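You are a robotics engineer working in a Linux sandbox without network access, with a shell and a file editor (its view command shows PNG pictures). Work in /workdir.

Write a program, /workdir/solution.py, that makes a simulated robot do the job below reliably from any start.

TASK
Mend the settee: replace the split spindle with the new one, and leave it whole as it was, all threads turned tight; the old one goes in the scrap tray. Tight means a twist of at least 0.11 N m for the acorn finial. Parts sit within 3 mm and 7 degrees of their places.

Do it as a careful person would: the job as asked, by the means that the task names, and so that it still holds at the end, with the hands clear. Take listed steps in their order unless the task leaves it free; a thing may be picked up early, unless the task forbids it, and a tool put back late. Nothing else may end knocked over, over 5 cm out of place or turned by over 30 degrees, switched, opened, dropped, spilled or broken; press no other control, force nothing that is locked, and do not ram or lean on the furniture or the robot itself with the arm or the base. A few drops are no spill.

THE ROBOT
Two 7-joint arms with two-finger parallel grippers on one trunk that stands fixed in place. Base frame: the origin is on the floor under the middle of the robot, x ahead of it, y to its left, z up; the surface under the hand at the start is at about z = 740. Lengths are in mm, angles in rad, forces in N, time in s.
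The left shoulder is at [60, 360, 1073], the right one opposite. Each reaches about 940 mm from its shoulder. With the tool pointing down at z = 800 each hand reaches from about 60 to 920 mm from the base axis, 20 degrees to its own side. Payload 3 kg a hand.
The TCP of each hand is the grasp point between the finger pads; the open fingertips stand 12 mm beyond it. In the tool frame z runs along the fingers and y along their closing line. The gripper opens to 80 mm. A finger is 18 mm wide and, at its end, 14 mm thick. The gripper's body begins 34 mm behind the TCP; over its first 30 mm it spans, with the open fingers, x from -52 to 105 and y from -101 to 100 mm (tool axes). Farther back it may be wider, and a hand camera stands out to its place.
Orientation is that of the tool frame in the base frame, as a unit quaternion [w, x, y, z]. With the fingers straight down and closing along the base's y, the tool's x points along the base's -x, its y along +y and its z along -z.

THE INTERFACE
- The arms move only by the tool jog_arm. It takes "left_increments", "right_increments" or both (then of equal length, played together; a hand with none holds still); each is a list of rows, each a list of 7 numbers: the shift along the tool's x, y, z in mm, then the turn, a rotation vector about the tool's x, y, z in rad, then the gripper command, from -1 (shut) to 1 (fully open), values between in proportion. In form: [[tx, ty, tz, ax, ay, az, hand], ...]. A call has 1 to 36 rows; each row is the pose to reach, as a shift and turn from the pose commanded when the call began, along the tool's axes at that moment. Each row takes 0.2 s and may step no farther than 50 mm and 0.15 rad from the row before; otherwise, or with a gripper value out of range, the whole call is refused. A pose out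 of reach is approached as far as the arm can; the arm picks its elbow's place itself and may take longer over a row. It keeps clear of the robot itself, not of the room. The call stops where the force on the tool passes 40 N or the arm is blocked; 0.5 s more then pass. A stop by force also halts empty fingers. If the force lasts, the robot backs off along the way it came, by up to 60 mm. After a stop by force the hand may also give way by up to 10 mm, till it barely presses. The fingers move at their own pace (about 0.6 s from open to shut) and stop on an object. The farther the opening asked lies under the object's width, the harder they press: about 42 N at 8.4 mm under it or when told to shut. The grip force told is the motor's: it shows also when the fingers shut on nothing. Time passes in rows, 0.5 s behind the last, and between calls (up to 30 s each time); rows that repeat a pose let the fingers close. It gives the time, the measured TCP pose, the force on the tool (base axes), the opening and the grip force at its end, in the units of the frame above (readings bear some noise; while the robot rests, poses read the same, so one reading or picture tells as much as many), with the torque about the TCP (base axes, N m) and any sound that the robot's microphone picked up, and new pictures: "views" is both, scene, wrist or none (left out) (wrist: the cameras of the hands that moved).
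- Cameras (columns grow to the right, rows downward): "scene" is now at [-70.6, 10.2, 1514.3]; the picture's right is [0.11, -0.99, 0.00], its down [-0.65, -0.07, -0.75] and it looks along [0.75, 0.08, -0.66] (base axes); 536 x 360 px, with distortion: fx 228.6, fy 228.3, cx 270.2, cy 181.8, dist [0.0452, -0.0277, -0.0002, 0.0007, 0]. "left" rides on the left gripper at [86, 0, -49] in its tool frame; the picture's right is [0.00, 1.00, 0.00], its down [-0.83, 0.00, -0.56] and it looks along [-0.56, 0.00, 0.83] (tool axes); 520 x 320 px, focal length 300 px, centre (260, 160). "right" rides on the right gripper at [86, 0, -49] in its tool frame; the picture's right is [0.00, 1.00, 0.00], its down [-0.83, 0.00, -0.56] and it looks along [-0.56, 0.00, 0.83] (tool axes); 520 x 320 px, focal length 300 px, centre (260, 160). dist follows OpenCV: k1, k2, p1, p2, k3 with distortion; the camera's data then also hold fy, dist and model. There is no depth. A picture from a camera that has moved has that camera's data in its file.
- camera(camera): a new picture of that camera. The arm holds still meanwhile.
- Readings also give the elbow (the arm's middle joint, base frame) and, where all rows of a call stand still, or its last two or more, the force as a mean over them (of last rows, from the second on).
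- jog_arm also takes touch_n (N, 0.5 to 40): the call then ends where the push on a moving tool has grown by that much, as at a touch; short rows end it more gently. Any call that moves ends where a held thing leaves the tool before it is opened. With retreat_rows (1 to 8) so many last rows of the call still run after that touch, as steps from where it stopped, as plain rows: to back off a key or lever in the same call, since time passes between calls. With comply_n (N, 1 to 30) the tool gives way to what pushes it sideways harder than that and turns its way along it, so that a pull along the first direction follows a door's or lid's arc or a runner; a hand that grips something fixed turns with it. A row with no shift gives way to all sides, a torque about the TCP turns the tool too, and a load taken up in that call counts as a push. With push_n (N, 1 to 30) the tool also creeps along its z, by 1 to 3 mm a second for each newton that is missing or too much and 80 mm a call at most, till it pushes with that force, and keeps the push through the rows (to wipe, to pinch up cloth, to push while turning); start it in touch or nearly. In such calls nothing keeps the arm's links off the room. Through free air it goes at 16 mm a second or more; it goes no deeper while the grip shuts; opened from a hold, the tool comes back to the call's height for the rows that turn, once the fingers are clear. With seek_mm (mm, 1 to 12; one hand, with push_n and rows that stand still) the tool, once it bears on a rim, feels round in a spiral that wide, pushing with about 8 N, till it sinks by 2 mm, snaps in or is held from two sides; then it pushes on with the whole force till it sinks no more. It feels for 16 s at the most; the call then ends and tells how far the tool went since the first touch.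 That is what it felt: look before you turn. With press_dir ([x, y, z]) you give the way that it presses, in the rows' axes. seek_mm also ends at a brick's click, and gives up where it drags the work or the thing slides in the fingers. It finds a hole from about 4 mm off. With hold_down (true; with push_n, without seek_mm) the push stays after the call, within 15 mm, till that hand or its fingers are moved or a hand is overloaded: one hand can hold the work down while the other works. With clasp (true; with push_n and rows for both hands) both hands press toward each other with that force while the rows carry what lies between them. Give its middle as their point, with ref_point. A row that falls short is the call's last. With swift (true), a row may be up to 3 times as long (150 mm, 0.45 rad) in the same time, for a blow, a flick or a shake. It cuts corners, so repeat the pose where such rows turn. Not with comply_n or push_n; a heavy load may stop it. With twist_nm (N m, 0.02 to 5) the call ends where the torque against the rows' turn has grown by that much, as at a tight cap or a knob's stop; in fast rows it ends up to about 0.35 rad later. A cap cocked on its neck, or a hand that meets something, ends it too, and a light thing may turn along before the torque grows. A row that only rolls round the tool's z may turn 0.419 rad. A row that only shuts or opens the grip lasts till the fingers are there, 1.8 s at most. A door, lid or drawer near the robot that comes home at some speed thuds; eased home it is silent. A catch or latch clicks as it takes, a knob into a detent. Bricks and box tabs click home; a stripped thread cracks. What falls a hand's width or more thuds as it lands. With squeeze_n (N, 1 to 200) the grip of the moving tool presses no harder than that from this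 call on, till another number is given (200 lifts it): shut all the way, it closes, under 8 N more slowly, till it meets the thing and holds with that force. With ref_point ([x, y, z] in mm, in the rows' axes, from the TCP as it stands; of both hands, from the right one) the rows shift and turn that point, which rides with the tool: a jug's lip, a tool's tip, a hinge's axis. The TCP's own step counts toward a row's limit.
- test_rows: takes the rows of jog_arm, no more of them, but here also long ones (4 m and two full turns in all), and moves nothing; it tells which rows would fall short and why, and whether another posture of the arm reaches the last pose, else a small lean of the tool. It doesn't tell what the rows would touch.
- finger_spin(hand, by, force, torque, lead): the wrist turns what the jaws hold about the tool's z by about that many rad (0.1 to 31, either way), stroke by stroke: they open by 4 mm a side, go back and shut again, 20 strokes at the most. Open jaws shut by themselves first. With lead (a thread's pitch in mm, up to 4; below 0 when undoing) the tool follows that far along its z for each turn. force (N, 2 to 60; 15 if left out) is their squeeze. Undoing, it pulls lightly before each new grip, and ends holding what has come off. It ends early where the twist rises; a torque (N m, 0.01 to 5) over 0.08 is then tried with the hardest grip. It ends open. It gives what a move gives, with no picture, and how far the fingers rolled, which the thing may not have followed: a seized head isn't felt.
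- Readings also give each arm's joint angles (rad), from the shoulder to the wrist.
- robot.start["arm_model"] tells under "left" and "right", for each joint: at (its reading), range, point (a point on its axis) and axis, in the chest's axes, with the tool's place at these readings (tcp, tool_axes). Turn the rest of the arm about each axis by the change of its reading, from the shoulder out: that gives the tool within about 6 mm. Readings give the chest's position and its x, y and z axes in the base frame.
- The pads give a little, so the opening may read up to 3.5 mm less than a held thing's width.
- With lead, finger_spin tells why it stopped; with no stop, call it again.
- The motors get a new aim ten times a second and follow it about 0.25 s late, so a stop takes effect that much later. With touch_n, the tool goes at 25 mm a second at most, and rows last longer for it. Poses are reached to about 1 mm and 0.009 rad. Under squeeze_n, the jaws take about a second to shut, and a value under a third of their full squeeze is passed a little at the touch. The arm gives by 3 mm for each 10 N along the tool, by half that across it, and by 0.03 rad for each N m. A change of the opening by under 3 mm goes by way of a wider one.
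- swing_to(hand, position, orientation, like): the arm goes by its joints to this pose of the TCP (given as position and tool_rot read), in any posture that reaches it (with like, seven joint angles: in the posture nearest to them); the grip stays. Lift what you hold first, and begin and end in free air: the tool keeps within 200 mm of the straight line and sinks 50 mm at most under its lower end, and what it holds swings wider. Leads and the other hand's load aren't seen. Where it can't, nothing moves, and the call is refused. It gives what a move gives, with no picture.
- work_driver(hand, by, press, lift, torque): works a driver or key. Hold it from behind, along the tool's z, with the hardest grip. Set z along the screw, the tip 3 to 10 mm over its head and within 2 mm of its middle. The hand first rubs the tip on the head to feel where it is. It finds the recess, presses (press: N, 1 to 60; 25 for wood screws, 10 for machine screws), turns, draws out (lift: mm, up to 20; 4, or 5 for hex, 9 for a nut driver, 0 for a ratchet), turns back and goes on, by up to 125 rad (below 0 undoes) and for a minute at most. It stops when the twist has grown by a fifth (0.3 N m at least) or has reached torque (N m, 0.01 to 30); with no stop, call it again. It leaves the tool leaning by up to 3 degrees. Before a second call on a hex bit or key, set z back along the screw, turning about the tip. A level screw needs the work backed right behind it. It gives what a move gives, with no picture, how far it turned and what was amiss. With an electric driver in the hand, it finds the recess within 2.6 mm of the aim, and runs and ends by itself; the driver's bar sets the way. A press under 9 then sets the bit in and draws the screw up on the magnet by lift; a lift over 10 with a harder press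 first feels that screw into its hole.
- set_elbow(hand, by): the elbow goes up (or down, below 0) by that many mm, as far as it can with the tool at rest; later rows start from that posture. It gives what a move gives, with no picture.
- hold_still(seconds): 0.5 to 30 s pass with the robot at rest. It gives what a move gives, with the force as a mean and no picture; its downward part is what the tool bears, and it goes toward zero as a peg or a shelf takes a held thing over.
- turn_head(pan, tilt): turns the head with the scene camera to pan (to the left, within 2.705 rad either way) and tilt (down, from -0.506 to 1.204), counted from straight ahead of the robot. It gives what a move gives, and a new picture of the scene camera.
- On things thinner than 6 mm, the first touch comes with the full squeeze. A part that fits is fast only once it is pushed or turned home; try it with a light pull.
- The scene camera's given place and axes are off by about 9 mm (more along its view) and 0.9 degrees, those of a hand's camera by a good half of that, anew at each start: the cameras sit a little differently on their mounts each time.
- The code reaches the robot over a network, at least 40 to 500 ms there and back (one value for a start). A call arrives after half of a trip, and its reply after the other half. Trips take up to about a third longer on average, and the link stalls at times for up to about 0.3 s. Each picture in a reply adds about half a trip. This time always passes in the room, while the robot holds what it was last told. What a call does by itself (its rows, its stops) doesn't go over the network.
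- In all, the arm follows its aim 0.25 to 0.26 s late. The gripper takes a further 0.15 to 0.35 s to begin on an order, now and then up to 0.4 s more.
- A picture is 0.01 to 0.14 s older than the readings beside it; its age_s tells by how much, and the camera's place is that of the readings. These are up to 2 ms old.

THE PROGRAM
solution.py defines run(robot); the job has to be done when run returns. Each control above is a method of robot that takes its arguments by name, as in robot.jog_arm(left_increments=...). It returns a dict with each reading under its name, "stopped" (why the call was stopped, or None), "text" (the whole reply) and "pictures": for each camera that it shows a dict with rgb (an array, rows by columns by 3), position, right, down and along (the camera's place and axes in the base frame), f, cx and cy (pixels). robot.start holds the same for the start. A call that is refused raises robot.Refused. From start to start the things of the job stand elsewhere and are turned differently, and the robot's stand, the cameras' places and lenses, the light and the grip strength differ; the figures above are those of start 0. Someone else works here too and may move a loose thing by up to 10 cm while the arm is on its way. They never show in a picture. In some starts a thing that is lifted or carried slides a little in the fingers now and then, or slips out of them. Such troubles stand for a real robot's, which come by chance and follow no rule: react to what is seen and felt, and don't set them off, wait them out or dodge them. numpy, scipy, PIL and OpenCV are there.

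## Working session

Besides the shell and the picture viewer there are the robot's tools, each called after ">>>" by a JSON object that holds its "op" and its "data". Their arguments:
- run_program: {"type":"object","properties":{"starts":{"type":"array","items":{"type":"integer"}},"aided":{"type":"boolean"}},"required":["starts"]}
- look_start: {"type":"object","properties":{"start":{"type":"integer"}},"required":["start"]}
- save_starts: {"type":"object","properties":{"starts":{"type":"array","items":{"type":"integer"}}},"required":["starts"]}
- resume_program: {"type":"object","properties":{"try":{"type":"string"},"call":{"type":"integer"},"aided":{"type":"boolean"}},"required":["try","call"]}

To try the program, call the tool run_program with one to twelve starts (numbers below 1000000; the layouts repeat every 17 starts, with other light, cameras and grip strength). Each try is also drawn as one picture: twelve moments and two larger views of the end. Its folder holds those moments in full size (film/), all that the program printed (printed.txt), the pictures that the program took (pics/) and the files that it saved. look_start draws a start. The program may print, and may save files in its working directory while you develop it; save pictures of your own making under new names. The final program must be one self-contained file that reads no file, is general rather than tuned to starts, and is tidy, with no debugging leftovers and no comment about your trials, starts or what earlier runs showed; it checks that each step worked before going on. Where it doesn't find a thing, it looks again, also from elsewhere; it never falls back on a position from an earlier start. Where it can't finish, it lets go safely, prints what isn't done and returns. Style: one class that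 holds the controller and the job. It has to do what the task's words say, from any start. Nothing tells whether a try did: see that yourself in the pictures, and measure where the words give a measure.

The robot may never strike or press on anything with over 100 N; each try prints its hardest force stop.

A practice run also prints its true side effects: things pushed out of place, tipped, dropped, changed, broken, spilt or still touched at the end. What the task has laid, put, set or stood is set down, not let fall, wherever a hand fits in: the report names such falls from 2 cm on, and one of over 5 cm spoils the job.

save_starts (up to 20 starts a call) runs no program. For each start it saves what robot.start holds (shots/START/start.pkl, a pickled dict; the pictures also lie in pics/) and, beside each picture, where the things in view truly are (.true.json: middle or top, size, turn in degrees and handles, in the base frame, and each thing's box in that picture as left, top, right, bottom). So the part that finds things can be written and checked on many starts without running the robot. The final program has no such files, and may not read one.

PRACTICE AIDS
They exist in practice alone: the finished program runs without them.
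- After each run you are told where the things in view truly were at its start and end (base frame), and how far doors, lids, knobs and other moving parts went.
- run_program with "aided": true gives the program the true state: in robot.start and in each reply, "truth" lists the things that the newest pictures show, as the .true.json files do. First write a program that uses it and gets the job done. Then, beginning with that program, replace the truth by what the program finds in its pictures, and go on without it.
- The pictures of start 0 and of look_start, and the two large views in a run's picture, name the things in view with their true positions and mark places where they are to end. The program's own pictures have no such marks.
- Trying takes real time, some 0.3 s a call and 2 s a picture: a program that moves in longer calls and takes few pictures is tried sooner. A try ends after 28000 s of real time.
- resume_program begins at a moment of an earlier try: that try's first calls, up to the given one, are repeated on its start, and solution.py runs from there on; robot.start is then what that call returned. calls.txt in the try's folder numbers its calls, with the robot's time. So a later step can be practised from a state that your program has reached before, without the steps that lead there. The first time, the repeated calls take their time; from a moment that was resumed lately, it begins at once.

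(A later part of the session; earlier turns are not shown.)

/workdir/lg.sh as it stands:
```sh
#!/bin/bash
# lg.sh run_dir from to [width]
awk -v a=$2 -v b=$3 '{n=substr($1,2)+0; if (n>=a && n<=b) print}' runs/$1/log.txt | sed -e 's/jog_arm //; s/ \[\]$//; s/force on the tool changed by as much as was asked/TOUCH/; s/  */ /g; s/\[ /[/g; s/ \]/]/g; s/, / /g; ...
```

>>> {"op": "run_program", "data": {"starts": [93,94,95,96,97,98,99,100,101,102,103,107]}}

```text
start 93: the program ran to its end; ended at 657 s after 360 calls; force stops 0; side effects: none; picture: runs/039_start93/film.png
truly, at the start (base frame, mm): settee seat middle [658.0, -44.0, 851.0], turned -93.0 degrees; long back rod middle [701.0, 17.0, 878.0], turned -93.0 degrees; long back rod middle [699.0, -25.0, 878.0], turned -93.0 degrees; long back rod middle [697.0, -67.0, 878.0], turned -93.0 degrees; long back rod middle [695.0, -109.0, 878.0], turned -93.0 degrees; spindle middle [624.0, 63.0, 847.0], turned -93.0 degrees; spindle middle [505.0, 232.0, 774.0], turned 131.0 degrees; arm rest middle [664.0, 61.0, 876.0], turned -93.0 degrees; post bobbin middle [704.0, 59.0, 907.0], turned -93.0 degrees; arm rest middle [652.0, -148.0, 876.0], turned -93.0 degrees; post bobbin middle [692.0, -151.0, 907.0], turned -93.0 degrees; crest rail middle [698.0, -46.0, 943.0], turned -93.0 degrees; acorn finial middle [704.0, 59.0, 972.0], turned -93.0 degrees; acorn finial middle [692.0, -151.0, 972.0], turned -93.0 degrees; split spindle middle [613.0, -146.0, 847.0], turned -93.0 degrees; doll scrap tray top [590.0, -250.0, 744.0], turned -90.0 degrees
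truly, at the end (base frame, mm): settee seat middle [662.0, -40.0, 851.0], turned -95.0 degrees; long back rod middle [707.0, 19.0, 878.0], turned -95.0 degrees; long back rod middle [704.0, -23.0, 878.0], turned -94.0 degrees; long back rod middle [700.0, -64.0, 878.0], turned -93.0 degrees; long back rod middle [696.0, -106.0, 878.0], turned -94.0 degrees; spindle middle [631.0, 68.0, 847.0], turned -95.0 degrees; spindle middle [613.0, -142.0, 847.0], turned -66.0 degrees; arm rest middle [670.0, 65.0, 876.0], turned -95.0 degrees; post bobbin middle [710.0, 61.0, 907.0], turned -96.0 degrees; arm rest middle [652.0, -145.0, 876.0], turned -95.0 degrees; post bobbin middle [692.0, -148.0, 907.0], turned -90.0 degrees; crest rail middle [701.0, -43.0, 943.0], turned -95.0 degrees; acorn finial middle [711.0, 61.0, 972.0], turned -95.0 degrees; acorn finial middle [693.0, -148.0, 972.0], turned -104.0 degrees; split spindle middle [588.0, -257.0, 754.0], turned -158.0 degrees; doll scrap tray top [590.0, -250.0, 744.0], turned -90.0 degrees
The settee is mended.
calls 360 pics 62 time 657.3

start 94: the program ran to its end; ended at 713 s after 376 calls; force stops 0; side effects: none; picture: runs/039_start94/film.png
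truly, at the start (base frame, mm): settee seat middle [609.0, -57.0, 851.0], turned -81.0 degrees; long back rod middle [639.0, 11.0, 878.0], turned -81.0 degrees; long back rod middle [645.0, -30.0, 878.0], turned -81.0 degrees; long back rod middle [651.0, -72.0, 878.0], turned -81.0 degrees; long back rod middle [658.0, -113.0, 878.0], turned -81.0 degrees; spindle middle [553.0, 41.0, 847.0], turned -81.0 degrees; spindle middle [749.0, 88.0, 774.0], turned -46.0 degrees; arm rest middle [593.0, 47.0, 876.0], turned -81.0 degrees; post bobbin middle [632.0, 53.0, 907.0], turned -81.0 degrees; arm rest middle [625.0, -161.0, 876.0], turned -81.0 degrees; post bobbin middle [664.0, -155.0, 907.0], turned -81.0 degrees; crest rail middle [648.0, -51.0, 943.0], turned -81.0 degrees; acorn finial middle [632.0, 53.0, 972.0], turned -81.0 degrees; acorn finial middle [664.0, -155.0, 972.0], turned -81.0 degrees; split spindle middle [585.0, -167.0, 847.0], turned -81.0 degrees; doll scrap tray top [640.0, -300.0, 744.0], turned -90.0 degrees
truly, at the end (base frame, mm): settee seat middle [615.0, -64.0, 851.0], turned -78.0 degrees; long back rod middle [641.0, 6.0, 878.0], turned -78.0 degrees; long back rod middle [650.0, -35.0, 878.0], turned -79.0 degrees; long back rod middle [659.0, -76.0, 878.0], turned -83.0 degrees; long back rod middle [667.0, -117.0, 878.0], turned -86.0 degrees; spindle middle [554.0, 30.0, 847.0], turned -78.0 degrees; spindle middle [598.0, -175.0, 847.0], turned 87.0 degrees; arm rest middle [593.0, 38.0, 876.0], turned -78.0 degrees; post bobbin middle [633.0, 47.0, 907.0], turned -78.0 degrees; arm rest middle [637.0, -167.0, 876.0], turned -78.0 degrees; post bobbin middle [676.0, -158.0, 907.0], turned -87.0 degrees; crest rail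 middle [654.0, -56.0, 943.0], turned -78.0 degrees; acorn finial middle [632.0, 47.0, 972.0], turned -75.0 degrees; acorn finial middle [676.0, -158.0, 972.0], turned -160.0 degrees; split spindle middle [652.0, -299.0, 754.0], turned -115.0 degrees; doll scrap tray top [640.0, -300.0, 744.0], turned -90.0 degrees
Trying to swing the arm rest aside: the right arm rest slipped out of the fingers
The settee is mended.
calls 376 pics 66 time 712.5

start 95: the program ran to its end; ended at 825 s after 423 calls; force stops 0; side effects: none; picture: runs/039_start95/film.png
truly, at the start (base frame, mm): settee seat middle [705.0, -91.0, 851.0], turned -111.0 degrees; long back rod middle [764.0, -46.0, 878.0], turned -111.0 degrees; long back rod middle [749.0, -86.0, 878.0], turned -111.0 degrees; long back rod middle [734.0, -125.0, 878.0], turned -111.0 degrees; long back rod middle [719.0, -164.0, 878.0], turned -111.0 degrees; spindle middle [705.0, 21.0, 847.0], turned -111.0 degrees; spindle middle [508.0, 105.0, 774.0], turned -165.0 degrees; arm rest middle [742.0, 7.0, 876.0], turned -111.0 degrees; post bobbin middle [779.0, -7.0, 907.0], turned -111.0 degrees; arm rest middle [667.0, -189.0, 876.0], turned -111.0 degrees; post bobbin middle [704.0, -203.0, 907.0], turned -111.0 degrees; crest rail middle [742.0, -105.0, 943.0], turned -111.0 degrees; acorn finial middle [779.0, -7.0, 972.0], turned -111.0 degrees; acorn finial middle [705.0, -203.0, 972.0], turned -111.0 degrees; split spindle middle [630.0, -175.0, 847.0], turned -111.0 degrees; doll scrap tray top [485.0, -122.0, 744.0], turned -171.0 degrees
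truly, at the end (base frame, mm): settee seat middle [711.0, -92.0, 851.0], turned -111.0 degrees; long back rod middle [771.0, -48.0, 878.0], turned -112.0 degrees; long back rod middle [755.0, -87.0, 878.0], turned -112.0 degrees; long back rod middle [741.0, -126.0, 878.0], turned -114.0 degrees; long back rod middle [726.0, -166.0, 878.0], turned -112.0 degrees; spindle middle [711.0, 20.0, 847.0], turned -111.0 degrees; spindle middle [636.0, -177.0, 847.0], turned -10.0 degrees; arm rest middle [748.0, 5.0, 876.0], turned -111.0 degrees; post bobbin middle [786.0, -9.0, 907.0], turned -111.0 degrees; arm rest middle [673.0, -191.0, 876.0], turned -111.0 degrees; post bobbin middle [711.0, -205.0, 907.0], turned -115.0 degrees; crest rail middle [748.0, -107.0, 943.0], turned -111.0 degrees; acorn finial middle [785.0, -9.0, 972.0], turned -109.0 degrees; acorn finial middle [711.0, -205.0, 972.0], turned -34.0 degrees; split spindle middle [485.0, -112.0, 754.0], turned 0.0 degrees; doll scrap tray top [485.0, -122.0, 744.0], turned -171.0 degrees
Trying to ease the far finial: it did not come loose
The settee is mended.
calls 423 pics 74 time 825.1

start 96: the program ran to its end; ended at 759 s after 379 calls; force stops 0; side effects: none; picture: runs/039_start96/film.png
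truly, at the start (base frame, mm): settee seat middle [617.0, -30.0, 851.0], turned -111.0 degrees; long back rod middle [677.0, 14.0, 878.0], turned -111.0 degrees; long back rod middle [662.0, -25.0, 878.0], turned -111.0 degrees; long back rod middle [646.0, -64.0, 878.0], turned -111.0 degrees; long back rod middle [631.0, -103.0, 878.0], turned -111.0 degrees; spindle middle [618.0, 83.0, 847.0], turned -111.0 degrees; spindle middle [612.0, 146.0, 774.0], turned -168.0 degrees; arm rest middle [655.0, 68.0, 876.0], turned -111.0 degrees; post bobbin middle [692.0, 53.0, 907.0], turned -111.0 degrees; arm rest middle [578.0, -128.0, 876.0], turned -111.0 degrees; post bobbin middle [615.0, -142.0, 907.0], turned -111.0 degrees; crest rail middle [654.0, -44.0, 943.0], turned -111.0 degrees; acorn finial middle [692.0, 53.0, 972.0], turned -111.0 degrees; acorn finial middle [616.0, -142.0, 972.0], turned -111.0 degrees; split spindle middle [541.0, -113.0, 847.0], turned -111.0 degrees; doll scrap tray top [590.0, -250.0, 744.0], turned -90.0 degrees
truly, at the end (base frame, mm): settee seat middle [615.0, -24.0, 851.0], turned -114.0 degrees; long back rod middle [677.0, 17.0, 878.0], turned -111.0 degrees; long back rod middle [660.0, -21.0, 878.0], turned -114.0 degrees; long back rod middle [643.0, -59.0, 878.0], turned -114.0 degrees; long back rod middle [626.0, -98.0, 878.0], turned -115.0 degrees; spindle middle [622.0, 88.0, 847.0], turned -114.0 degrees; spindle middle [536.0, -104.0, 847.0], turned -53.0 degrees; arm rest middle [658.0, 72.0, 876.0], turned -114.0 degrees; post bobbin middle [695.0, 56.0, 907.0], turned -118.0 degrees; arm rest middle [573.0, -120.0, 876.0], turned -114.0 degrees; post bobbin middle [609.0, -136.0, 907.0], turned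 -106.0 degrees; crest rail middle [652.0, -41.0, 943.0], turned -114.0 degrees; acorn finial middle [694.0, 56.0, 972.0], turned -110.0 degrees; acorn finial middle [609.0, -136.0, 972.0], turned -162.0 degrees; split spindle middle [602.0, -247.0, 753.0], turned -112.0 degrees; doll scrap tray top [589.0, -250.0, 744.0], turned -90.0 degrees
The settee is mended.
calls 379 pics 61 time 759.0

start 97: the program ran to its end; ended at 758 s after 420 calls; force stops 0; side effects: none; picture: runs/039_start97/film.png
truly, at the start (base frame, mm): settee seat middle [717.0, 12.0, 851.0], turned -126.0 degrees; long back rod middle [787.0, 39.0, 878.0], turned -126.0 degrees; long back rod middle [762.0, 5.0, 878.0], turned -126.0 degrees; long back rod middle [737.0, -29.0, 878.0], turned -126.0 degrees; long back rod middle [713.0, -63.0, 878.0], turned -126.0 degrees; spindle middle [747.0, 120.0, 847.0], turned -126.0 degrees; spindle middle [654.0, 256.0, 774.0], turned 155.0 degrees; arm rest middle [779.0, 97.0, 876.0], turned -126.0 degrees; post bobbin middle [811.0, 73.0, 907.0], turned -126.0 degrees; arm rest middle [656.0, -73.0, 876.0], turned -126.0 degrees; post bobbin middle [688.0, -97.0, 907.0], turned -126.0 degrees; crest rail middle [750.0, -12.0, 943.0], turned -126.0 degrees; acorn finial middle [811.0, 73.0, 972.0], turned -126.0 degrees; acorn finial middle [688.0, -97.0, 972.0], turned -126.0 degrees; split spindle middle [623.0, -50.0, 847.0], turned -126.0 degrees; doll scrap tray top [588.0, -211.0, 744.0], turned -28.0 degrees
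truly, at the end (base frame, mm): settee seat middle [723.0, 8.0, 851.0], turned -126.0 degrees; long back rod middle [792.0, 35.0, 878.0], turned -126.0 degrees; long back rod middle [767.0, 1.0, 878.0], turned -126.0 degrees; long back rod middle [743.0, -32.0, 878.0], turned -126.0 degrees; long back rod middle [718.0, -66.0, 878.0], turned -127.0 degrees; spindle middle [752.0, 116.0, 847.0], turned -126.0 degrees; spindle middle [628.0, -53.0, 847.0], turned -74.0 degrees; arm rest middle [784.0, 93.0, 876.0], turned -126.0 degrees; post bobbin middle [817.0, 70.0, 907.0], turned -127.0 degrees; arm rest middle [660.0, -76.0, 876.0], turned -126.0 degrees; post bobbin middle [693.0, -100.0, 907.0], turned -114.0 degrees; crest rail middle [755.0, -15.0, 943.0], turned -126.0 degrees; acorn finial middle [817.0, 69.0, 972.0], turned -126.0 degrees; acorn finial middle [693.0, -100.0, 972.0], turned -9.0 degrees; split spindle middle [602.0, -211.0, 753.0], turned -134.0 degrees; doll scrap tray top [588.0, -211.0, 744.0], turned -28.0 degrees
The settee is mended.
calls 420 pics 69 time 757.7

start 98: the program ran to its end; ended at 702 s after 369 calls; force stops 0; side effects: none; picture: runs/039_start98/film.png
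truly, at the start (base frame, mm): settee seat middle [550.0, -47.0, 851.0], turned -85.0 degrees; long back rod middle [584.0, 19.0, 878.0], turned -85.0 degrees; long back rod middle [588.0, -23.0, 878.0], turned -85.0 degrees; long back rod middle [592.0, -64.0, 878.0], turned -85.0 degrees; long back rod middle [595.0, -106.0, 878.0], turned -85.0 degrees; spindle middle [501.0, 54.0, 847.0], turned -85.0 degrees; spindle middle [522.0, 210.0, 774.0], turned -139.0 degrees; arm rest middle [541.0, 58.0, 876.0], turned -85.0 degrees; post bobbin middle [581.0, 61.0, 907.0], turned -85.0 degrees; arm rest middle [559.0, -152.0, 876.0], turned -85.0 degrees; post bobbin middle [599.0, -148.0, 907.0], turned -85.0 degrees; crest rail middle [590.0, -43.0, 943.0], turned -85.0 degrees; acorn finial middle [581.0, 61.0, 972.0], turned -85.0 degrees; acorn finial middle [599.0, -148.0, 972.0], turned -85.0 degrees; split spindle middle [519.0, -155.0, 847.0], turned -85.0 degrees; doll scrap tray top [590.0, -300.0, 744.0], turned -90.0 degrees
truly, at the end (base frame, mm): settee seat middle [551.0, -50.0, 851.0], turned -86.0 degrees; long back rod middle [587.0, 15.0, 878.0], turned -86.0 degrees; long back rod middle [590.0, -26.0, 878.0], turned -86.0 degrees; long back rod middle [592.0, -68.0, 878.0], turned -85.0 degrees; long back rod middle [595.0, -110.0, 878.0], turned -85.0 degrees; spindle middle [505.0, 53.0, 847.0], turned -86.0 degrees; spindle middle [518.0, -157.0, 847.0], turned 17.0 degrees; arm rest middle [545.0, 55.0, 876.0], turned -86.0 degrees; post bobbin middle [584.0, 58.0, 907.0], turned -87.0 degrees; arm rest middle [558.0, -154.0, 876.0], turned -86.0 degrees; post bobbin middle [598.0, -152.0, 907.0], turned -78.0 degrees; crest rail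 middle [591.0, -47.0, 943.0], turned -86.0 degrees; acorn finial middle [585.0, 58.0, 972.0], turned -86.0 degrees; acorn finial middle [598.0, -152.0, 972.0], turned -109.0 degrees; split spindle middle [601.0, -299.0, 754.0], turned -86.0 degrees; doll scrap tray top [590.0, -300.0, 744.0], turned -90.0 degrees
The settee is mended.
calls 369 pics 62 time 701.5

start 99: the program ran to its end; ended at 759 s after 386 calls; force stops 0; side effects: none; picture: runs/039_start99/film.png
truly, at the start (base frame, mm): settee seat middle [551.0, -113.0, 851.0], turned -122.0 degrees; long back rod middle [618.0, -82.0, 878.0], turned -122.0 degrees; long back rod middle [596.0, -117.0, 878.0], turned -122.0 degrees; long back rod middle [573.0, -153.0, 878.0], turned -122.0 degrees; long back rod middle [551.0, -188.0, 878.0], turned -122.0 degrees; spindle middle [573.0, -3.0, 847.0], turned -122.0 degrees; spindle middle [786.0, -8.0, 774.0], turned -153.0 degrees; arm rest middle [607.0, -25.0, 876.0], turned -122.0 degrees; post bobbin middle [640.0, -46.0, 907.0], turned -122.0 degrees; arm rest middle [494.0, -202.0, 876.0], turned -122.0 degrees; post bobbin middle [528.0, -224.0, 907.0], turned -122.0 degrees; crest rail middle [584.0, -135.0, 943.0], turned -122.0 degrees; acorn finial middle [640.0, -46.0, 972.0], turned -122.0 degrees; acorn finial middle [528.0, -224.0, 972.0], turned -122.0 degrees; split spindle middle [461.0, -181.0, 847.0], turned -122.0 degrees; doll scrap tray top [774.0, -243.0, 744.0], turned -155.0 degrees
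truly, at the end (base frame, mm): settee seat middle [557.0, -112.0, 851.0], turned -128.0 degrees; long back rod middle [627.0, -86.0, 878.0], turned -127.0 degrees; long back rod middle [601.0, -119.0, 878.0], turned -128.0 degrees; long back rod middle [576.0, -153.0, 878.0], turned -128.0 degrees; long back rod middle [550.0, -186.0, 878.0], turned -128.0 degrees; spindle middle [589.0, -4.0, 847.0], turned -127.0 degrees; spindle middle [461.0, -171.0, 847.0], turned -74.0 degrees; arm rest middle [621.0, -28.0, 876.0], turned -128.0 degrees; post bobbin middle [653.0, -53.0, 907.0], turned -130.0 degrees; arm rest middle [493.0, -195.0, 876.0], turned -127.0 degrees; post bobbin middle [525.0, -219.0, 907.0], turned -114.0 degrees; crest rail middle [589.0, -136.0, 943.0], turned -128.0 degrees; acorn finial middle [653.0, -53.0, 972.0], turned -124.0 degrees; acorn finial middle [525.0, -219.0, 972.0], turned 63.0 degrees; split spindle middle [779.0, -251.0, 754.0], turned -180.0 degrees; doll scrap tray top [774.0, -243.0, 744.0], turned -155.0 degrees
The settee is mended.
calls 386 pics 64 time 758.9

start 100: the program ran to its end; ended at 711 s after 373 calls; force stops 0; side effects: none; picture: runs/039_start100/film.png
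truly, at the start (base frame, mm): settee seat middle [718.0, 9.0, 851.0], turned -104.0 degrees; long back rod middle [772.0, 61.0, 878.0], turned -104.0 degrees; long back rod middle [762.0, 20.0, 878.0], turned -104.0 degrees; long back rod middle [751.0, -21.0, 878.0], turned -104.0 degrees; long back rod middle [741.0, -62.0, 878.0], turned -104.0 degrees; spindle middle [704.0, 121.0, 847.0], turned -104.0 degrees; spindle middle [474.0, 177.0, 774.0], turned -61.0 degrees; arm rest middle [743.0, 111.0, 876.0], turned -104.0 degrees; post bobbin middle [782.0, 102.0, 907.0], turned -104.0 degrees; arm rest middle [692.0, -93.0, 876.0], turned -104.0 degrees; post bobbin middle [731.0, -102.0, 907.0], turned -104.0 degrees; crest rail middle [756.0, 0.0, 943.0], turned -104.0 degrees; acorn finial middle [782.0, 102.0, 972.0], turned -104.0 degrees; acorn finial middle [731.0, -102.0, 972.0], turned -104.0 degrees; split spindle middle [654.0, -83.0, 847.0], turned -104.0 degrees; doll scrap tray top [499.0, -106.0, 744.0], turned -137.0 degrees
truly, at the end (base frame, mm): settee seat middle [718.0, 8.0, 851.0], turned -107.0 degrees; long back rod middle [775.0, 56.0, 878.0], turned -108.0 degrees; long back rod middle [763.0, 16.0, 878.0], turned -107.0 degrees; long back rod middle [750.0, -24.0, 878.0], turned -107.0 degrees; long back rod middle [738.0, -64.0, 878.0], turned -107.0 degrees; spindle middle [711.0, 120.0, 847.0], turned -107.0 degrees; spindle middle [649.0, -81.0, 847.0], turned 100.0 degrees; arm rest middle [749.0, 108.0, 876.0], turned -107.0 degrees; post bobbin middle [788.0, 96.0, 907.0], turned -109.0 degrees; arm rest middle [687.0, -92.0, 876.0], turned -107.0 degrees; post bobbin middle [726.0, -104.0, 907.0], turned -99.0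 degrees; crest rail middle [757.0, -4.0, 943.0], turned -107.0 degrees; acorn finial middle [788.0, 97.0, 972.0], turned -107.0 degrees; acorn finial middle [726.0, -104.0, 972.0], turned -25.0 degrees; split spindle middle [495.0, -98.0, 754.0], turned 20.0 degrees; doll scrap tray top [500.0, -106.0, 744.0], turned -137.0 degrees
The settee is mended.
calls 373 pics 62 time 711.0

start 101: the program ran to its end; ended at 686 s after 368 calls; force stops 0; side effects: none; picture: runs/039_start101/film.png
truly, at the start (base frame, mm): settee seat middle [531.0, -29.0, 851.0], turned -40.0 degrees; long back rod middle [509.0, 42.0, 878.0], turned -40.0 degrees; long back rod middle [541.0, 15.0, 878.0], turned -40.0 degrees; long back rod middle [573.0, -12.0, 878.0], turned -40.0 degrees; long back rod middle [605.0, -40.0, 878.0], turned -40.0 degrees; spindle middle [425.0, 8.0, 847.0], turned -40.0 degrees; spindle middle [765.0, 14.0, 774.0], turned -116.0 degrees; arm rest middle [451.0, 39.0, 876.0], turned -40.0 degrees; post bobbin middle [477.0, 69.0, 907.0], turned -40.0 degrees; arm rest middle [611.0, -97.0, 876.0], turned -40.0 degrees; post bobbin middle [637.0, -67.0, 907.0], turned -40.0 degrees; crest rail middle [557.0, 1.0, 943.0], turned -40.0 degrees; acorn finial middle [477.0, 69.0, 972.0], turned -40.0 degrees; acorn finial middle [637.0, -67.0, 972.0], turned -40.0 degrees; split spindle middle [585.0, -128.0, 847.0], turned -40.0 degrees; doll scrap tray top [559.0, -247.0, 744.0], turned 49.0 degrees
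truly, at the end (base frame, mm): settee seat middle [530.0, -33.0, 851.0], turned -43.0 degrees; long back rod middle [511.0, 39.0, 878.0], turned -43.0 degrees; long back rod middle [541.0, 10.0, 878.0], turned -42.0 degrees; long back rod middle [572.0, -18.0, 878.0], turned -42.0 degrees; long back rod middle [603.0, -47.0, 878.0], turned -44.0 degrees; spindle middle [426.0, 8.0, 847.0], turned -43.0 degrees; spindle middle [580.0, -134.0, 847.0], turned -4.0 degrees; arm rest middle [452.0, 38.0, 876.0], turned -42.0 degrees; post bobbin middle [479.0, 67.0, 907.0], turned -43.0 degrees; arm rest middle [606.0, -105.0, 876.0], turned -43.0 degrees; post bobbin middle [634.0, -75.0, 907.0], turned -42.0 degrees; crest rail middle [556.0, -4.0, 943.0], turned -43.0 degrees; acorn finial middle [479.0, 67.0, 972.0], turned -43.0 degrees; acorn finial middle [634.0, -75.0, 972.0], turned -42.0 degrees; split spindle middle [565.0, -249.0, 754.0], turned -137.0 degrees; doll scrap tray top [559.0, -247.0, 744.0], turned 49.0 degrees
The settee is mended.
calls 368 pics 61 time 686.0

start 102: the program ran to its end; ended at 747 s after 397 calls; force stops 0; side effects: none; picture: runs/039_start102/film.png
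truly, at the start (base frame, mm): settee seat middle [683.0, 81.0, 851.0], turned -59.0 degrees; long back rod middle [685.0, 156.0, 878.0], turned -59.0 degrees; long back rod middle [706.0, 120.0, 878.0], turned -59.0 degrees; long back rod middle [728.0, 84.0, 878.0], turned -59.0 degrees; long back rod middle [749.0, 48.0, 878.0], turned -59.0 degrees; spindle middle [595.0, 151.0, 847.0], turned -59.0 degrees; spindle middle [642.0, 327.0, 774.0], turned 174.0 degrees; arm rest middle [629.0, 172.0, 876.0], turned -59.0 degrees; post bobbin middle [663.0, 192.0, 907.0], turned -59.0 degrees; arm rest middle [736.0, -9.0, 876.0], turned -59.0 degrees; post bobbin middle [771.0, 12.0, 907.0], turned -59.0 degrees; crest rail middle [717.0, 102.0, 943.0], turned -59.0 degrees; acorn finial middle [663.0, 192.0, 972.0], turned -59.0 degrees; acorn finial middle [771.0, 12.0, 972.0], turned -59.0 degrees; split spindle middle [702.0, -29.0, 847.0], turned -59.0 degrees; doll scrap tray top [690.0, -150.0, 744.0], turned -90.0 degrees
truly, at the end (base frame, mm): settee seat middle [688.0, 84.0, 851.0], turned -60.0 degrees; long back rod middle [690.0, 158.0, 878.0], turned -59.0 degrees; long back rod middle [712.0, 122.0, 878.0], turned -58.0 degrees; long back rod middle [733.0, 86.0, 878.0], turned -59.0 degrees; long back rod middle [754.0, 50.0, 878.0], turned -60.0 degrees; spindle middle [601.0, 154.0, 847.0], turned -60.0 degrees; spindle middle [707.0, -27.0, 847.0], turned 12.0 degrees; arm rest middle [635.0, 174.0, 876.0], turned -59.0 degrees; post bobbin middle [669.0, 195.0, 907.0], turned -60.0 degrees; arm rest middle [741.0, -6.0, 876.0], turned -59.0 degrees; post bobbin middle [775.0, 14.0, 907.0], turned -46.0 degrees; crest rail middle [722.0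, 104.0, 943.0], turned -60.0 degrees; acorn finial middle [669.0, 195.0, 972.0], turned -55.0 degrees; acorn finial middle [776.0, 14.0, 972.0], turned -133.0 degrees; split spindle middle [692.0, -161.0, 754.0], turned -157.0 degrees; doll scrap tray top [690.0, -149.0, 744.0], turned -90.0 degrees
The settee is mended.
calls 397 pics 69 time 746.6

start 103: the program ran to its end; ended at 806 s after 402 calls; force stops 0; side effects: none; picture: runs/039_start103/film.png
truly, at the start (base frame, mm): settee seat middle [646.0, 84.0, 851.0], turned -58.0 degrees; long back rod middle [646.0, 159.0, 878.0], turned -58.0 degrees; long back rod middle [668.0, 123.0, 878.0], turned -58.0 degrees; long back rod middle [691.0, 88.0, 878.0], turned -58.0 degrees; long back rod middle [713.0, 52.0, 878.0], turned -58.0 degrees; spindle middle [556.0, 151.0, 847.0], turned -58.0 degrees; spindle middle [453.0, 132.0, 774.0], turned -48.0 degrees; arm rest middle [590.0, 173.0, 876.0], turned -58.0 degrees; post bobbin middle [623.0, 194.0, 907.0], turned -58.0 degrees; arm rest middle [702.0, -5.0, 876.0], turned -58.0 degrees; post bobbin middle [736.0, 17.0, 907.0], turned -58.0 degrees; crest rail middle [679.0, 105.0, 943.0], turned -58.0 degrees; acorn finial middle [623.0, 194.0, 972.0], turned -58.0 degrees; acorn finial middle [736.0, 17.0, 972.0], turned -58.0 degrees; split spindle middle [668.0, -26.0, 847.0], turned -58.0 degrees; doll scrap tray top [590.0, -150.0, 744.0], turned -90.0 degrees
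truly, at the end (base frame, mm): settee seat middle [650.0, 89.0, 851.0], turned -63.0 degrees; long back rod middle [657.0, 163.0, 878.0], turned -64.0 degrees; long back rod middle [676.0, 126.0, 878.0], turned -63.0 degrees; long back rod middle [695.0, 88.0, 878.0], turned -64.0 degrees; long back rod middle [714.0, 51.0, 878.0], turned -63.0 degrees; spindle middle [567.0, 165.0, 847.0], turned -63.0 degrees; spindle middle [661.0, -22.0, 847.0], turned 101.0 degrees; arm rest middle [603.0, 182.0, 876.0], turned -63.0 degrees; post bobbin middle [638.0, 201.0, 907.0], turned -68.0 degrees; arm rest middle [697.0, -5.0, 876.0], turned -64.0 degrees; post bobbin middle [733.0, 13.0, 907.0], turned -55.0 degrees; crest rail middle [685.0, 107.0, 943.0], turned -63.0 degrees; acorn finial middle [638.0, 201.0, 974.0], turned 160.0 degrees; acorn finial middle [733.0, 13.0, 979.0], turned -145.0 degrees; split spindle middle [584.0, -154.0, 753.0], turned 113.0 degrees; doll scrap tray top [591.0, -150.0, 744.0], turned -90.0 degrees
Trying to screw the near finial on: the left finial is not where it was
Trying to screw the near finial on: the right finial is not where it was
Trying to screw the near finial on: the right finial is not where it was
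Trying to screw the near finial on: the right finial is not where it was
Trying to screw the near finial on: the right finial is not where it was
Trying to screw the near finial on: the right finial is not where it was
Trying to screw the near finial on: the right finial is not where it was
Trying to screw the near finial on: the right finial is nowhere to be seen
Not done: screw the near finial on; tighten the far finial; put the settee back; check the settee
calls 402 pics 92 time 805.8

start 107: the program ran to its end; ended at 785 s after 368 calls; force stops 0; side effects: none; picture: runs/039_start107/film.png
truly, at the start (base frame, mm): settee seat middle [586.0, 14.0, 851.0], turned -80.0 degrees; long back rod middle [614.0, 83.0, 878.0], turned -80.0 degrees; long back rod middle [621.0, 42.0, 878.0], turned -80.0 degrees; long back rod middle [629.0, 1.0, 878.0], turned -80.0 degrees; long back rod middle [636.0, -41.0, 878.0], turned -80.0 degrees; spindle middle [528.0, 110.0, 847.0], turned -80.0 degrees; spindle middle [626.0, 168.0, 774.0], turned 12.0 degrees; arm rest middle [567.0, 117.0, 876.0], turned -80.0 degrees; post bobbin middle [606.0, 125.0, 907.0], turned -80.0 degrees; arm rest middle [605.0, -89.0, 876.0], turned -80.0 degrees; post bobbin middle [644.0, -82.0, 907.0], turned -80.0 degrees; crest rail middle [625.0, 21.0, 943.0], turned -80.0 degrees; acorn finial middle [606.0, 125.0, 972.0], turned -80.0 degrees; acorn finial middle [644.0, -82.0, 972.0], turned -80.0 degrees; split spindle middle [565.0, -96.0, 847.0], turned -80.0 degrees; doll scrap tray top [640.0, -200.0, 744.0], turned -90.0 degrees
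truly, at the end (base frame, mm): settee seat middle [587.0, 6.0, 851.0], turned -80.0 degrees; long back rod middle [615.0, 75.0, 878.0], turned -79.0 degrees; long back rod middle [622.0, 34.0, 878.0], turned -80.0 degrees; long back rod middle [630.0, -7.0, 878.0], turned -80.0 degrees; long back rod middle [638.0, -49.0, 878.0], turned -80.0 degrees; spindle middle [529.0, 102.0, 847.0], turned -79.0 degrees; spindle middle [566.0, -105.0, 847.0], turned 156.0 degrees; arm rest middle [569.0, 109.0, 876.0], turned -80.0 degrees; post bobbin middle [608.0, 116.0, 907.0], turned -81.0 degrees; arm rest middle [606.0, -98.0, 876.0], turned -80.0 degrees; post bobbin middle [645.0, -91.0, 907.0], turned -72.0 degrees; crest rail middle [626.0, 13.0, 943.0], turned -80.0 degrees; acorn finial middle [608.0, 116.0, 972.0], turned -78.0 degrees; acorn finial middle [645.0, -90.0, 972.0], turned 97.0 degrees; split spindle middle [637.0, -208.0, 754.0], turned 157.0 degrees; doll scrap tray top [640.0, -199.0, 744.0], turned -90.0 degrees
The settee is mended.
calls 368 pics 61 time 784.7
```

```bash
cd /workdir; grep -n "TROUBLE:" runs/039_start103/log.txt | cut -c1-200; n=$(grep -m1 "TROUBLE:" runs/039_start103/log.txt | sed 's/^#\([0-9]*\).*/\1/'); ./lg.sh 039_start103 $((n-40)) $((n+32)) 260 | grep -v "route"
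```

```text
182:#292 t567 r15.8 TROUBLE: RuntimeError('the left finial is not where it was') ['put_finial_on', 'turn_tight', 'hold_settee', 'reach_for', 'reach_for']
190:#305 t592 r16.1 TROUBLE: RuntimeError('the right finial is not where it was') ['put_finial_on', 'reach_for_finial', 'reach_for', 'reach_for']
197:#315 t610 r16.3 TROUBLE: RuntimeError('the right finial is not where it was') ['put_finial_on', 'unscrew', 'reach_for_finial', 'reach_for', 'reach_for']
204:#325 t629 r16.5 TROUBLE: RuntimeError('the right finial is not where it was') ['put_finial_on', 'reach_for_finial', 'reach_for', 'reach_for']
210:#334 t645 r16.7 TROUBLE: RuntimeError('the right finial is not where it was') ['put_finial_on', 'unscrew', 'reach_for_finial', 'reach_for', 'reach_for']
216:#343 t661 r16.8 TROUBLE: RuntimeError('the right finial is not where it was') ['put_finial_on', 'reach_for_finial', 'reach_for', 'reach_for']
223:#353 t679 r17.0 TROUBLE: RuntimeError('the right finial is not where it was') ['put_finial_on', 'unscrew', 'reach_for_finial', 'reach_for', 'reach_for']
244:#399 t797 r18.7 TROUBLE: RuntimeError('the right finial is nowhere to be seen') ['put_finial_on', 'find']
#252 t500 r13.8 refit 2v 0.7s settee 0.96 | settee [642.4 84.3 739.1] r[0. 0. -58.8] m0.95/847 | crest rail d[0. 0. 0.1] m0.97/316 | right bobbin d[0. 0. 0.5] m0.68/82 | right arm rest d[0.8 0.6 -0.9] r[-0.5 -1.5 -0.4] m0.96/110 | left finial d[-0. 0. 2.] m0.0
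#252 t500 r13.8 ===== press the crest rail down state saved
#252 t500 r13.8 crowding right finial 0p 0.0s {0.0: 16}
#253 t506 r13.9 grasp right finial right [777.4 -214.8 759.1] closing 45 z [0.0 -0.0 -1.0] op 42
#256 t513 r14.0 refit 1v 0.3s settee 0.00 | right finial [777.7 -214.5 759.1] m0.86/86
#261 t519 r14.0 right [777.1 -214.6 758.2] F [-0.1 0.9 -0.1] T [-0.03 0.01 0.03] op 42.0 w1.77 
#262 t521 r14.0 right [777.1 -214.6 758.0] F [0.2 -0.5 0.0] T [0.0 0.03 0.02] op 26.7 w1.77 
#263 t522 r14.0 right [777.1 -215.7 838.1] F [-0.1 -0.6 -0.6] T [0.02 0.0 0.05] op 26.7 w1.77 
#266 t528 r14.1 right [730.2 15.4 1032.8] F [0.2 0.0 -0.3] T [0.01 -0.03 0.01] op 26.7 w-0.37 
#267 t529 r14.1 right [731.5 14.6 1032.3] F [0.3 0.1 0.0] T [-0.01 0.01 0.0] op 26.7 w-0.37 
#268 t530 r14.1 right [731.4 15.1 1032.3] F [0.6 0.0 0.5] T [0.02 0.01 0.0] op 26.7 w-0.37 
#269 t530 r14.2 likeliest right finial 0.9 0.9 0.2 0.1 0.1 0.1 0.1 0.1
#269 t530 r14.2 refit 1v 1.2s settee 0.95 | right finial [-1.5 1.1 -0.9] r[69.3 165.4 -0.] m0.88/36 | settee [642.8 83.6 739.1] r[0. 0. -58.8] m0.93/180
#270 t535 r14.3 right [730.5 13.2 994.5] F [0.3 0.1 0.0] T [-0.02 -0.01 -0.01] op 26.7 w-0.36 
#271 t536 r14.3 right [731.6 13.2 994.2] F [0.9 -0.2 0.8] T [-0.01 -0.01 0.02] op 26.7 w-0.37 
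#272 t536 r14.4 likeliest right finial 0.9 0.9 0.1 0.0 0.0 0.1 0.0 0.1
#272 t536 r14.4 refit 1v 0.4s settee 0.97 | right finial [-1.5 1.4 -0.6] r[69.2 165.3 0.1] m0.87/33 | settee [642.4 83.6 739.1] r[0. 0. -58.8] m0.96/179
#273 t541 r14.4 right [731.9 12.8 993.8] F [-0.4 0.4 0.7] T [0.0 0.03 0.01] op 27.0 w-2.44 
#274 t542 r14.4 right [730.7 14.6 985.6] F [0.6 -0.2 -1.0] T [0.0 0.01 -0.01] op 27.0 w-2.45 
#275 t543 r14.4 right [731.8 14.8 985.9] F [0.1 0.4 0.1] T [0.02 0.0 0.0] op 27.0 w-2.45 
#276 t544 r14.4 right [731.7 15.8 986.8] F [0.4 -0.2 0.0] T [0.01 -0.02 -0.06] op 27.0 w-2.45 
#277 t545 r14.5 right [730.4 14.5 986.2] F [1.0 0.0 -0.3] T [0.0 0.0 -0.01] op 27.0 w-2.44 
#278 t546 r14.5 right [732.0 14.1 980.0] F [0.5 -0.2 0.9] T [0.03 0.02 -0.02] op 27.0 w-2.45 row 6 (right TOUCH
#279 t550 r14.9 right [731.9 14.1 979.0] F [-0.8 0.1 -0.3] T [0.02 -0.03 0.03] op 27.0 w2.31 
#280 t552 r15.0 right [731.8 14.2 983.9] F [-1.4 0.4 -4.2] T [-0.16 -0.13 0.0] op 27.0 w2.32 
#281 t553 r15.1 hold_still right [731.7 14.2 984.0] F [-1.1 1.3 -4.6] T [-0.07 -0.04 -0.02] op 27.0 w2.32 
#282 t554 r15.2 hold_still right [731.7 14.2 984.0] F [0.4 0.1 -3.9] T [-0.02 -0.04 0.01] op 27.0 w2.32 
#283 t556 r15.3 hold_still right [731.7 14.2 984.0] F [0.1 0.3 -4.1] T [-0.06 -0.05 -0.01] op 27.0 w2.32 
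#284 t558 r15.4 hold_still right [731.7 14.1 984.0] F [-0.3 0.2 -3.3] T [-0.05 -0.04 -0.02] op 27.0 w2.32 
#285 t559 r15.5 hold_still right [731.7 14.2 984.1] F [-0.8 0.9 -3.1] T [0.01 -0.04 -0.02] op 27.0 w2.32 
#286 t560 r15.7 hold_still right [731.7 14.2 984.1] F [0.2 0.1 -4.0] T [-0.04 -0.02 -0.01] op 27.0 w2.32 
#287 t561 r15.7 right [733.3 12.5 981.1] F [2.0 -2.2 1.1] T [0.18 0.16 -0.05] op 27.0 w2.31 
#292 t567 r15.8 refit 1v 0.6s settee 0.39 | settee [647.5 89.4 739.1] r[0. 0. -62.1] m0.30/111
#292 t567 r15.8 TROUBLE: RuntimeError('the left finial is not where it was') ['put_finial_on' 'turn_tight' 'hold_settee' 'reach_for' 'reach_for']
#292 t567 r15.8 ===== TROUBLE state saved
#294 t573 r15.9 left [604.6 256.2 1110.3] F [0.3 0.3 -0.1] T [0.05 0.0 0.03] op 47.8 w0.68 
#297 t580 r15.9 right [733.3 14.1 1036.9] F [-1.0 -0.2 -0.3] T [-0.04 0.01 -0.03] op 48.0 w2.34 
#299 t583 r16.0 refit 1v 0.3s settee 0.96 | settee [648.6 88.8 739.1] r[0. 0. -63.2] m0.97/333
#301 t586 r16.0 refit 2v 0.9s settee 0.97 | settee [648.7 88.9 739.1] r[0. 0. -63.2] m0.97/792 | crest rail d[-0. 0. -0.2] r[0. -0. 0.] m0.95/244 | right bobbin d[0. 0. 0.4] m0.92/82 | right arm rest d[0.4 0.5 0.] r[-0.2 -2. -0.9] m0.85/77 | right finial d[3.3
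#305 t592 r16.1 refit 1v 0.3s settee 0.97 | settee [648.6 88.9 739.1] r[0. 0. -63.2] m0.97/180
#305 t592 r16.1 TROUBLE: RuntimeError('the right finial is not where it was') ['put_finial_on' 'reach_for_finial' 'reach_for' 'reach_for']
#305 t592 r16.1 ===== TROUBLE state saved
#307 t597 r16.1 right [732.6 11.0 1100.7] F [-0.9 0.4 0.4] T [0.0 -0.04 -0.04] op 48.0 w0.11 
#309 t601 r16.1 refit 1v 0.3s settee 0.97 | settee [648.8 89.2 739.1] r[0. 0. -63.2] m0.98/333
#311 t604 r16.2 refit 2v 1.2s settee 0.97 | settee [648.9 89.3 739.1] r[0. 0. -63.1] m0.97/801 | crest rail d[-0. 0. -0.2] r[0. -0. 0.] m0.96/241 | right bobbin d[0. 0. 0.2] m0.90/85 | right arm rest d[0.3 0.3 -0.2] r[-0.1 -2.5 -0.8] m0.84/78 | right finial d[
#315 t610 r16.3 refit 1v 0.5s settee 0.88 | settee [648.3 89.1 739.1] r[0. 0. -63.] m0.88/179
#315 t610 r16.3 TROUBLE: RuntimeError('the right finial is not where it was') ['put_finial_on' 'unscrew' 'reach_for_finial' 'reach_for' 'reach_for']
#315 t610 r16.3 ===== TROUBLE state saved
#317 t615 r16.3 right [733.5 11.2 1098.6] F [-0.1 0.0 -0.2] T [0.03 -0.03 0.02] op 48.0 w-1.45 
#319 t619 r16.4 refit 1v 0.3s settee 0.98 | settee [648.7 88.9 739.1] r[0. 0. -63.1] m0.98/259
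#321 t623 r16.4 refit 2v 0.7s settee 0.97 | settee [649.1 89.2 739.1] r[0. 0. -63.2] m0.97/725 | crest rail d[-0. 0. -0.3] r[0. -0.1 0.] m0.97/228 | right bobbin d[0. 0. 0.2] m0.91/73 | right arm rest d[0.1 0.1 -0.2] r[-0.1 -2.6 -0.5] m0.83/60 | right finial d
```

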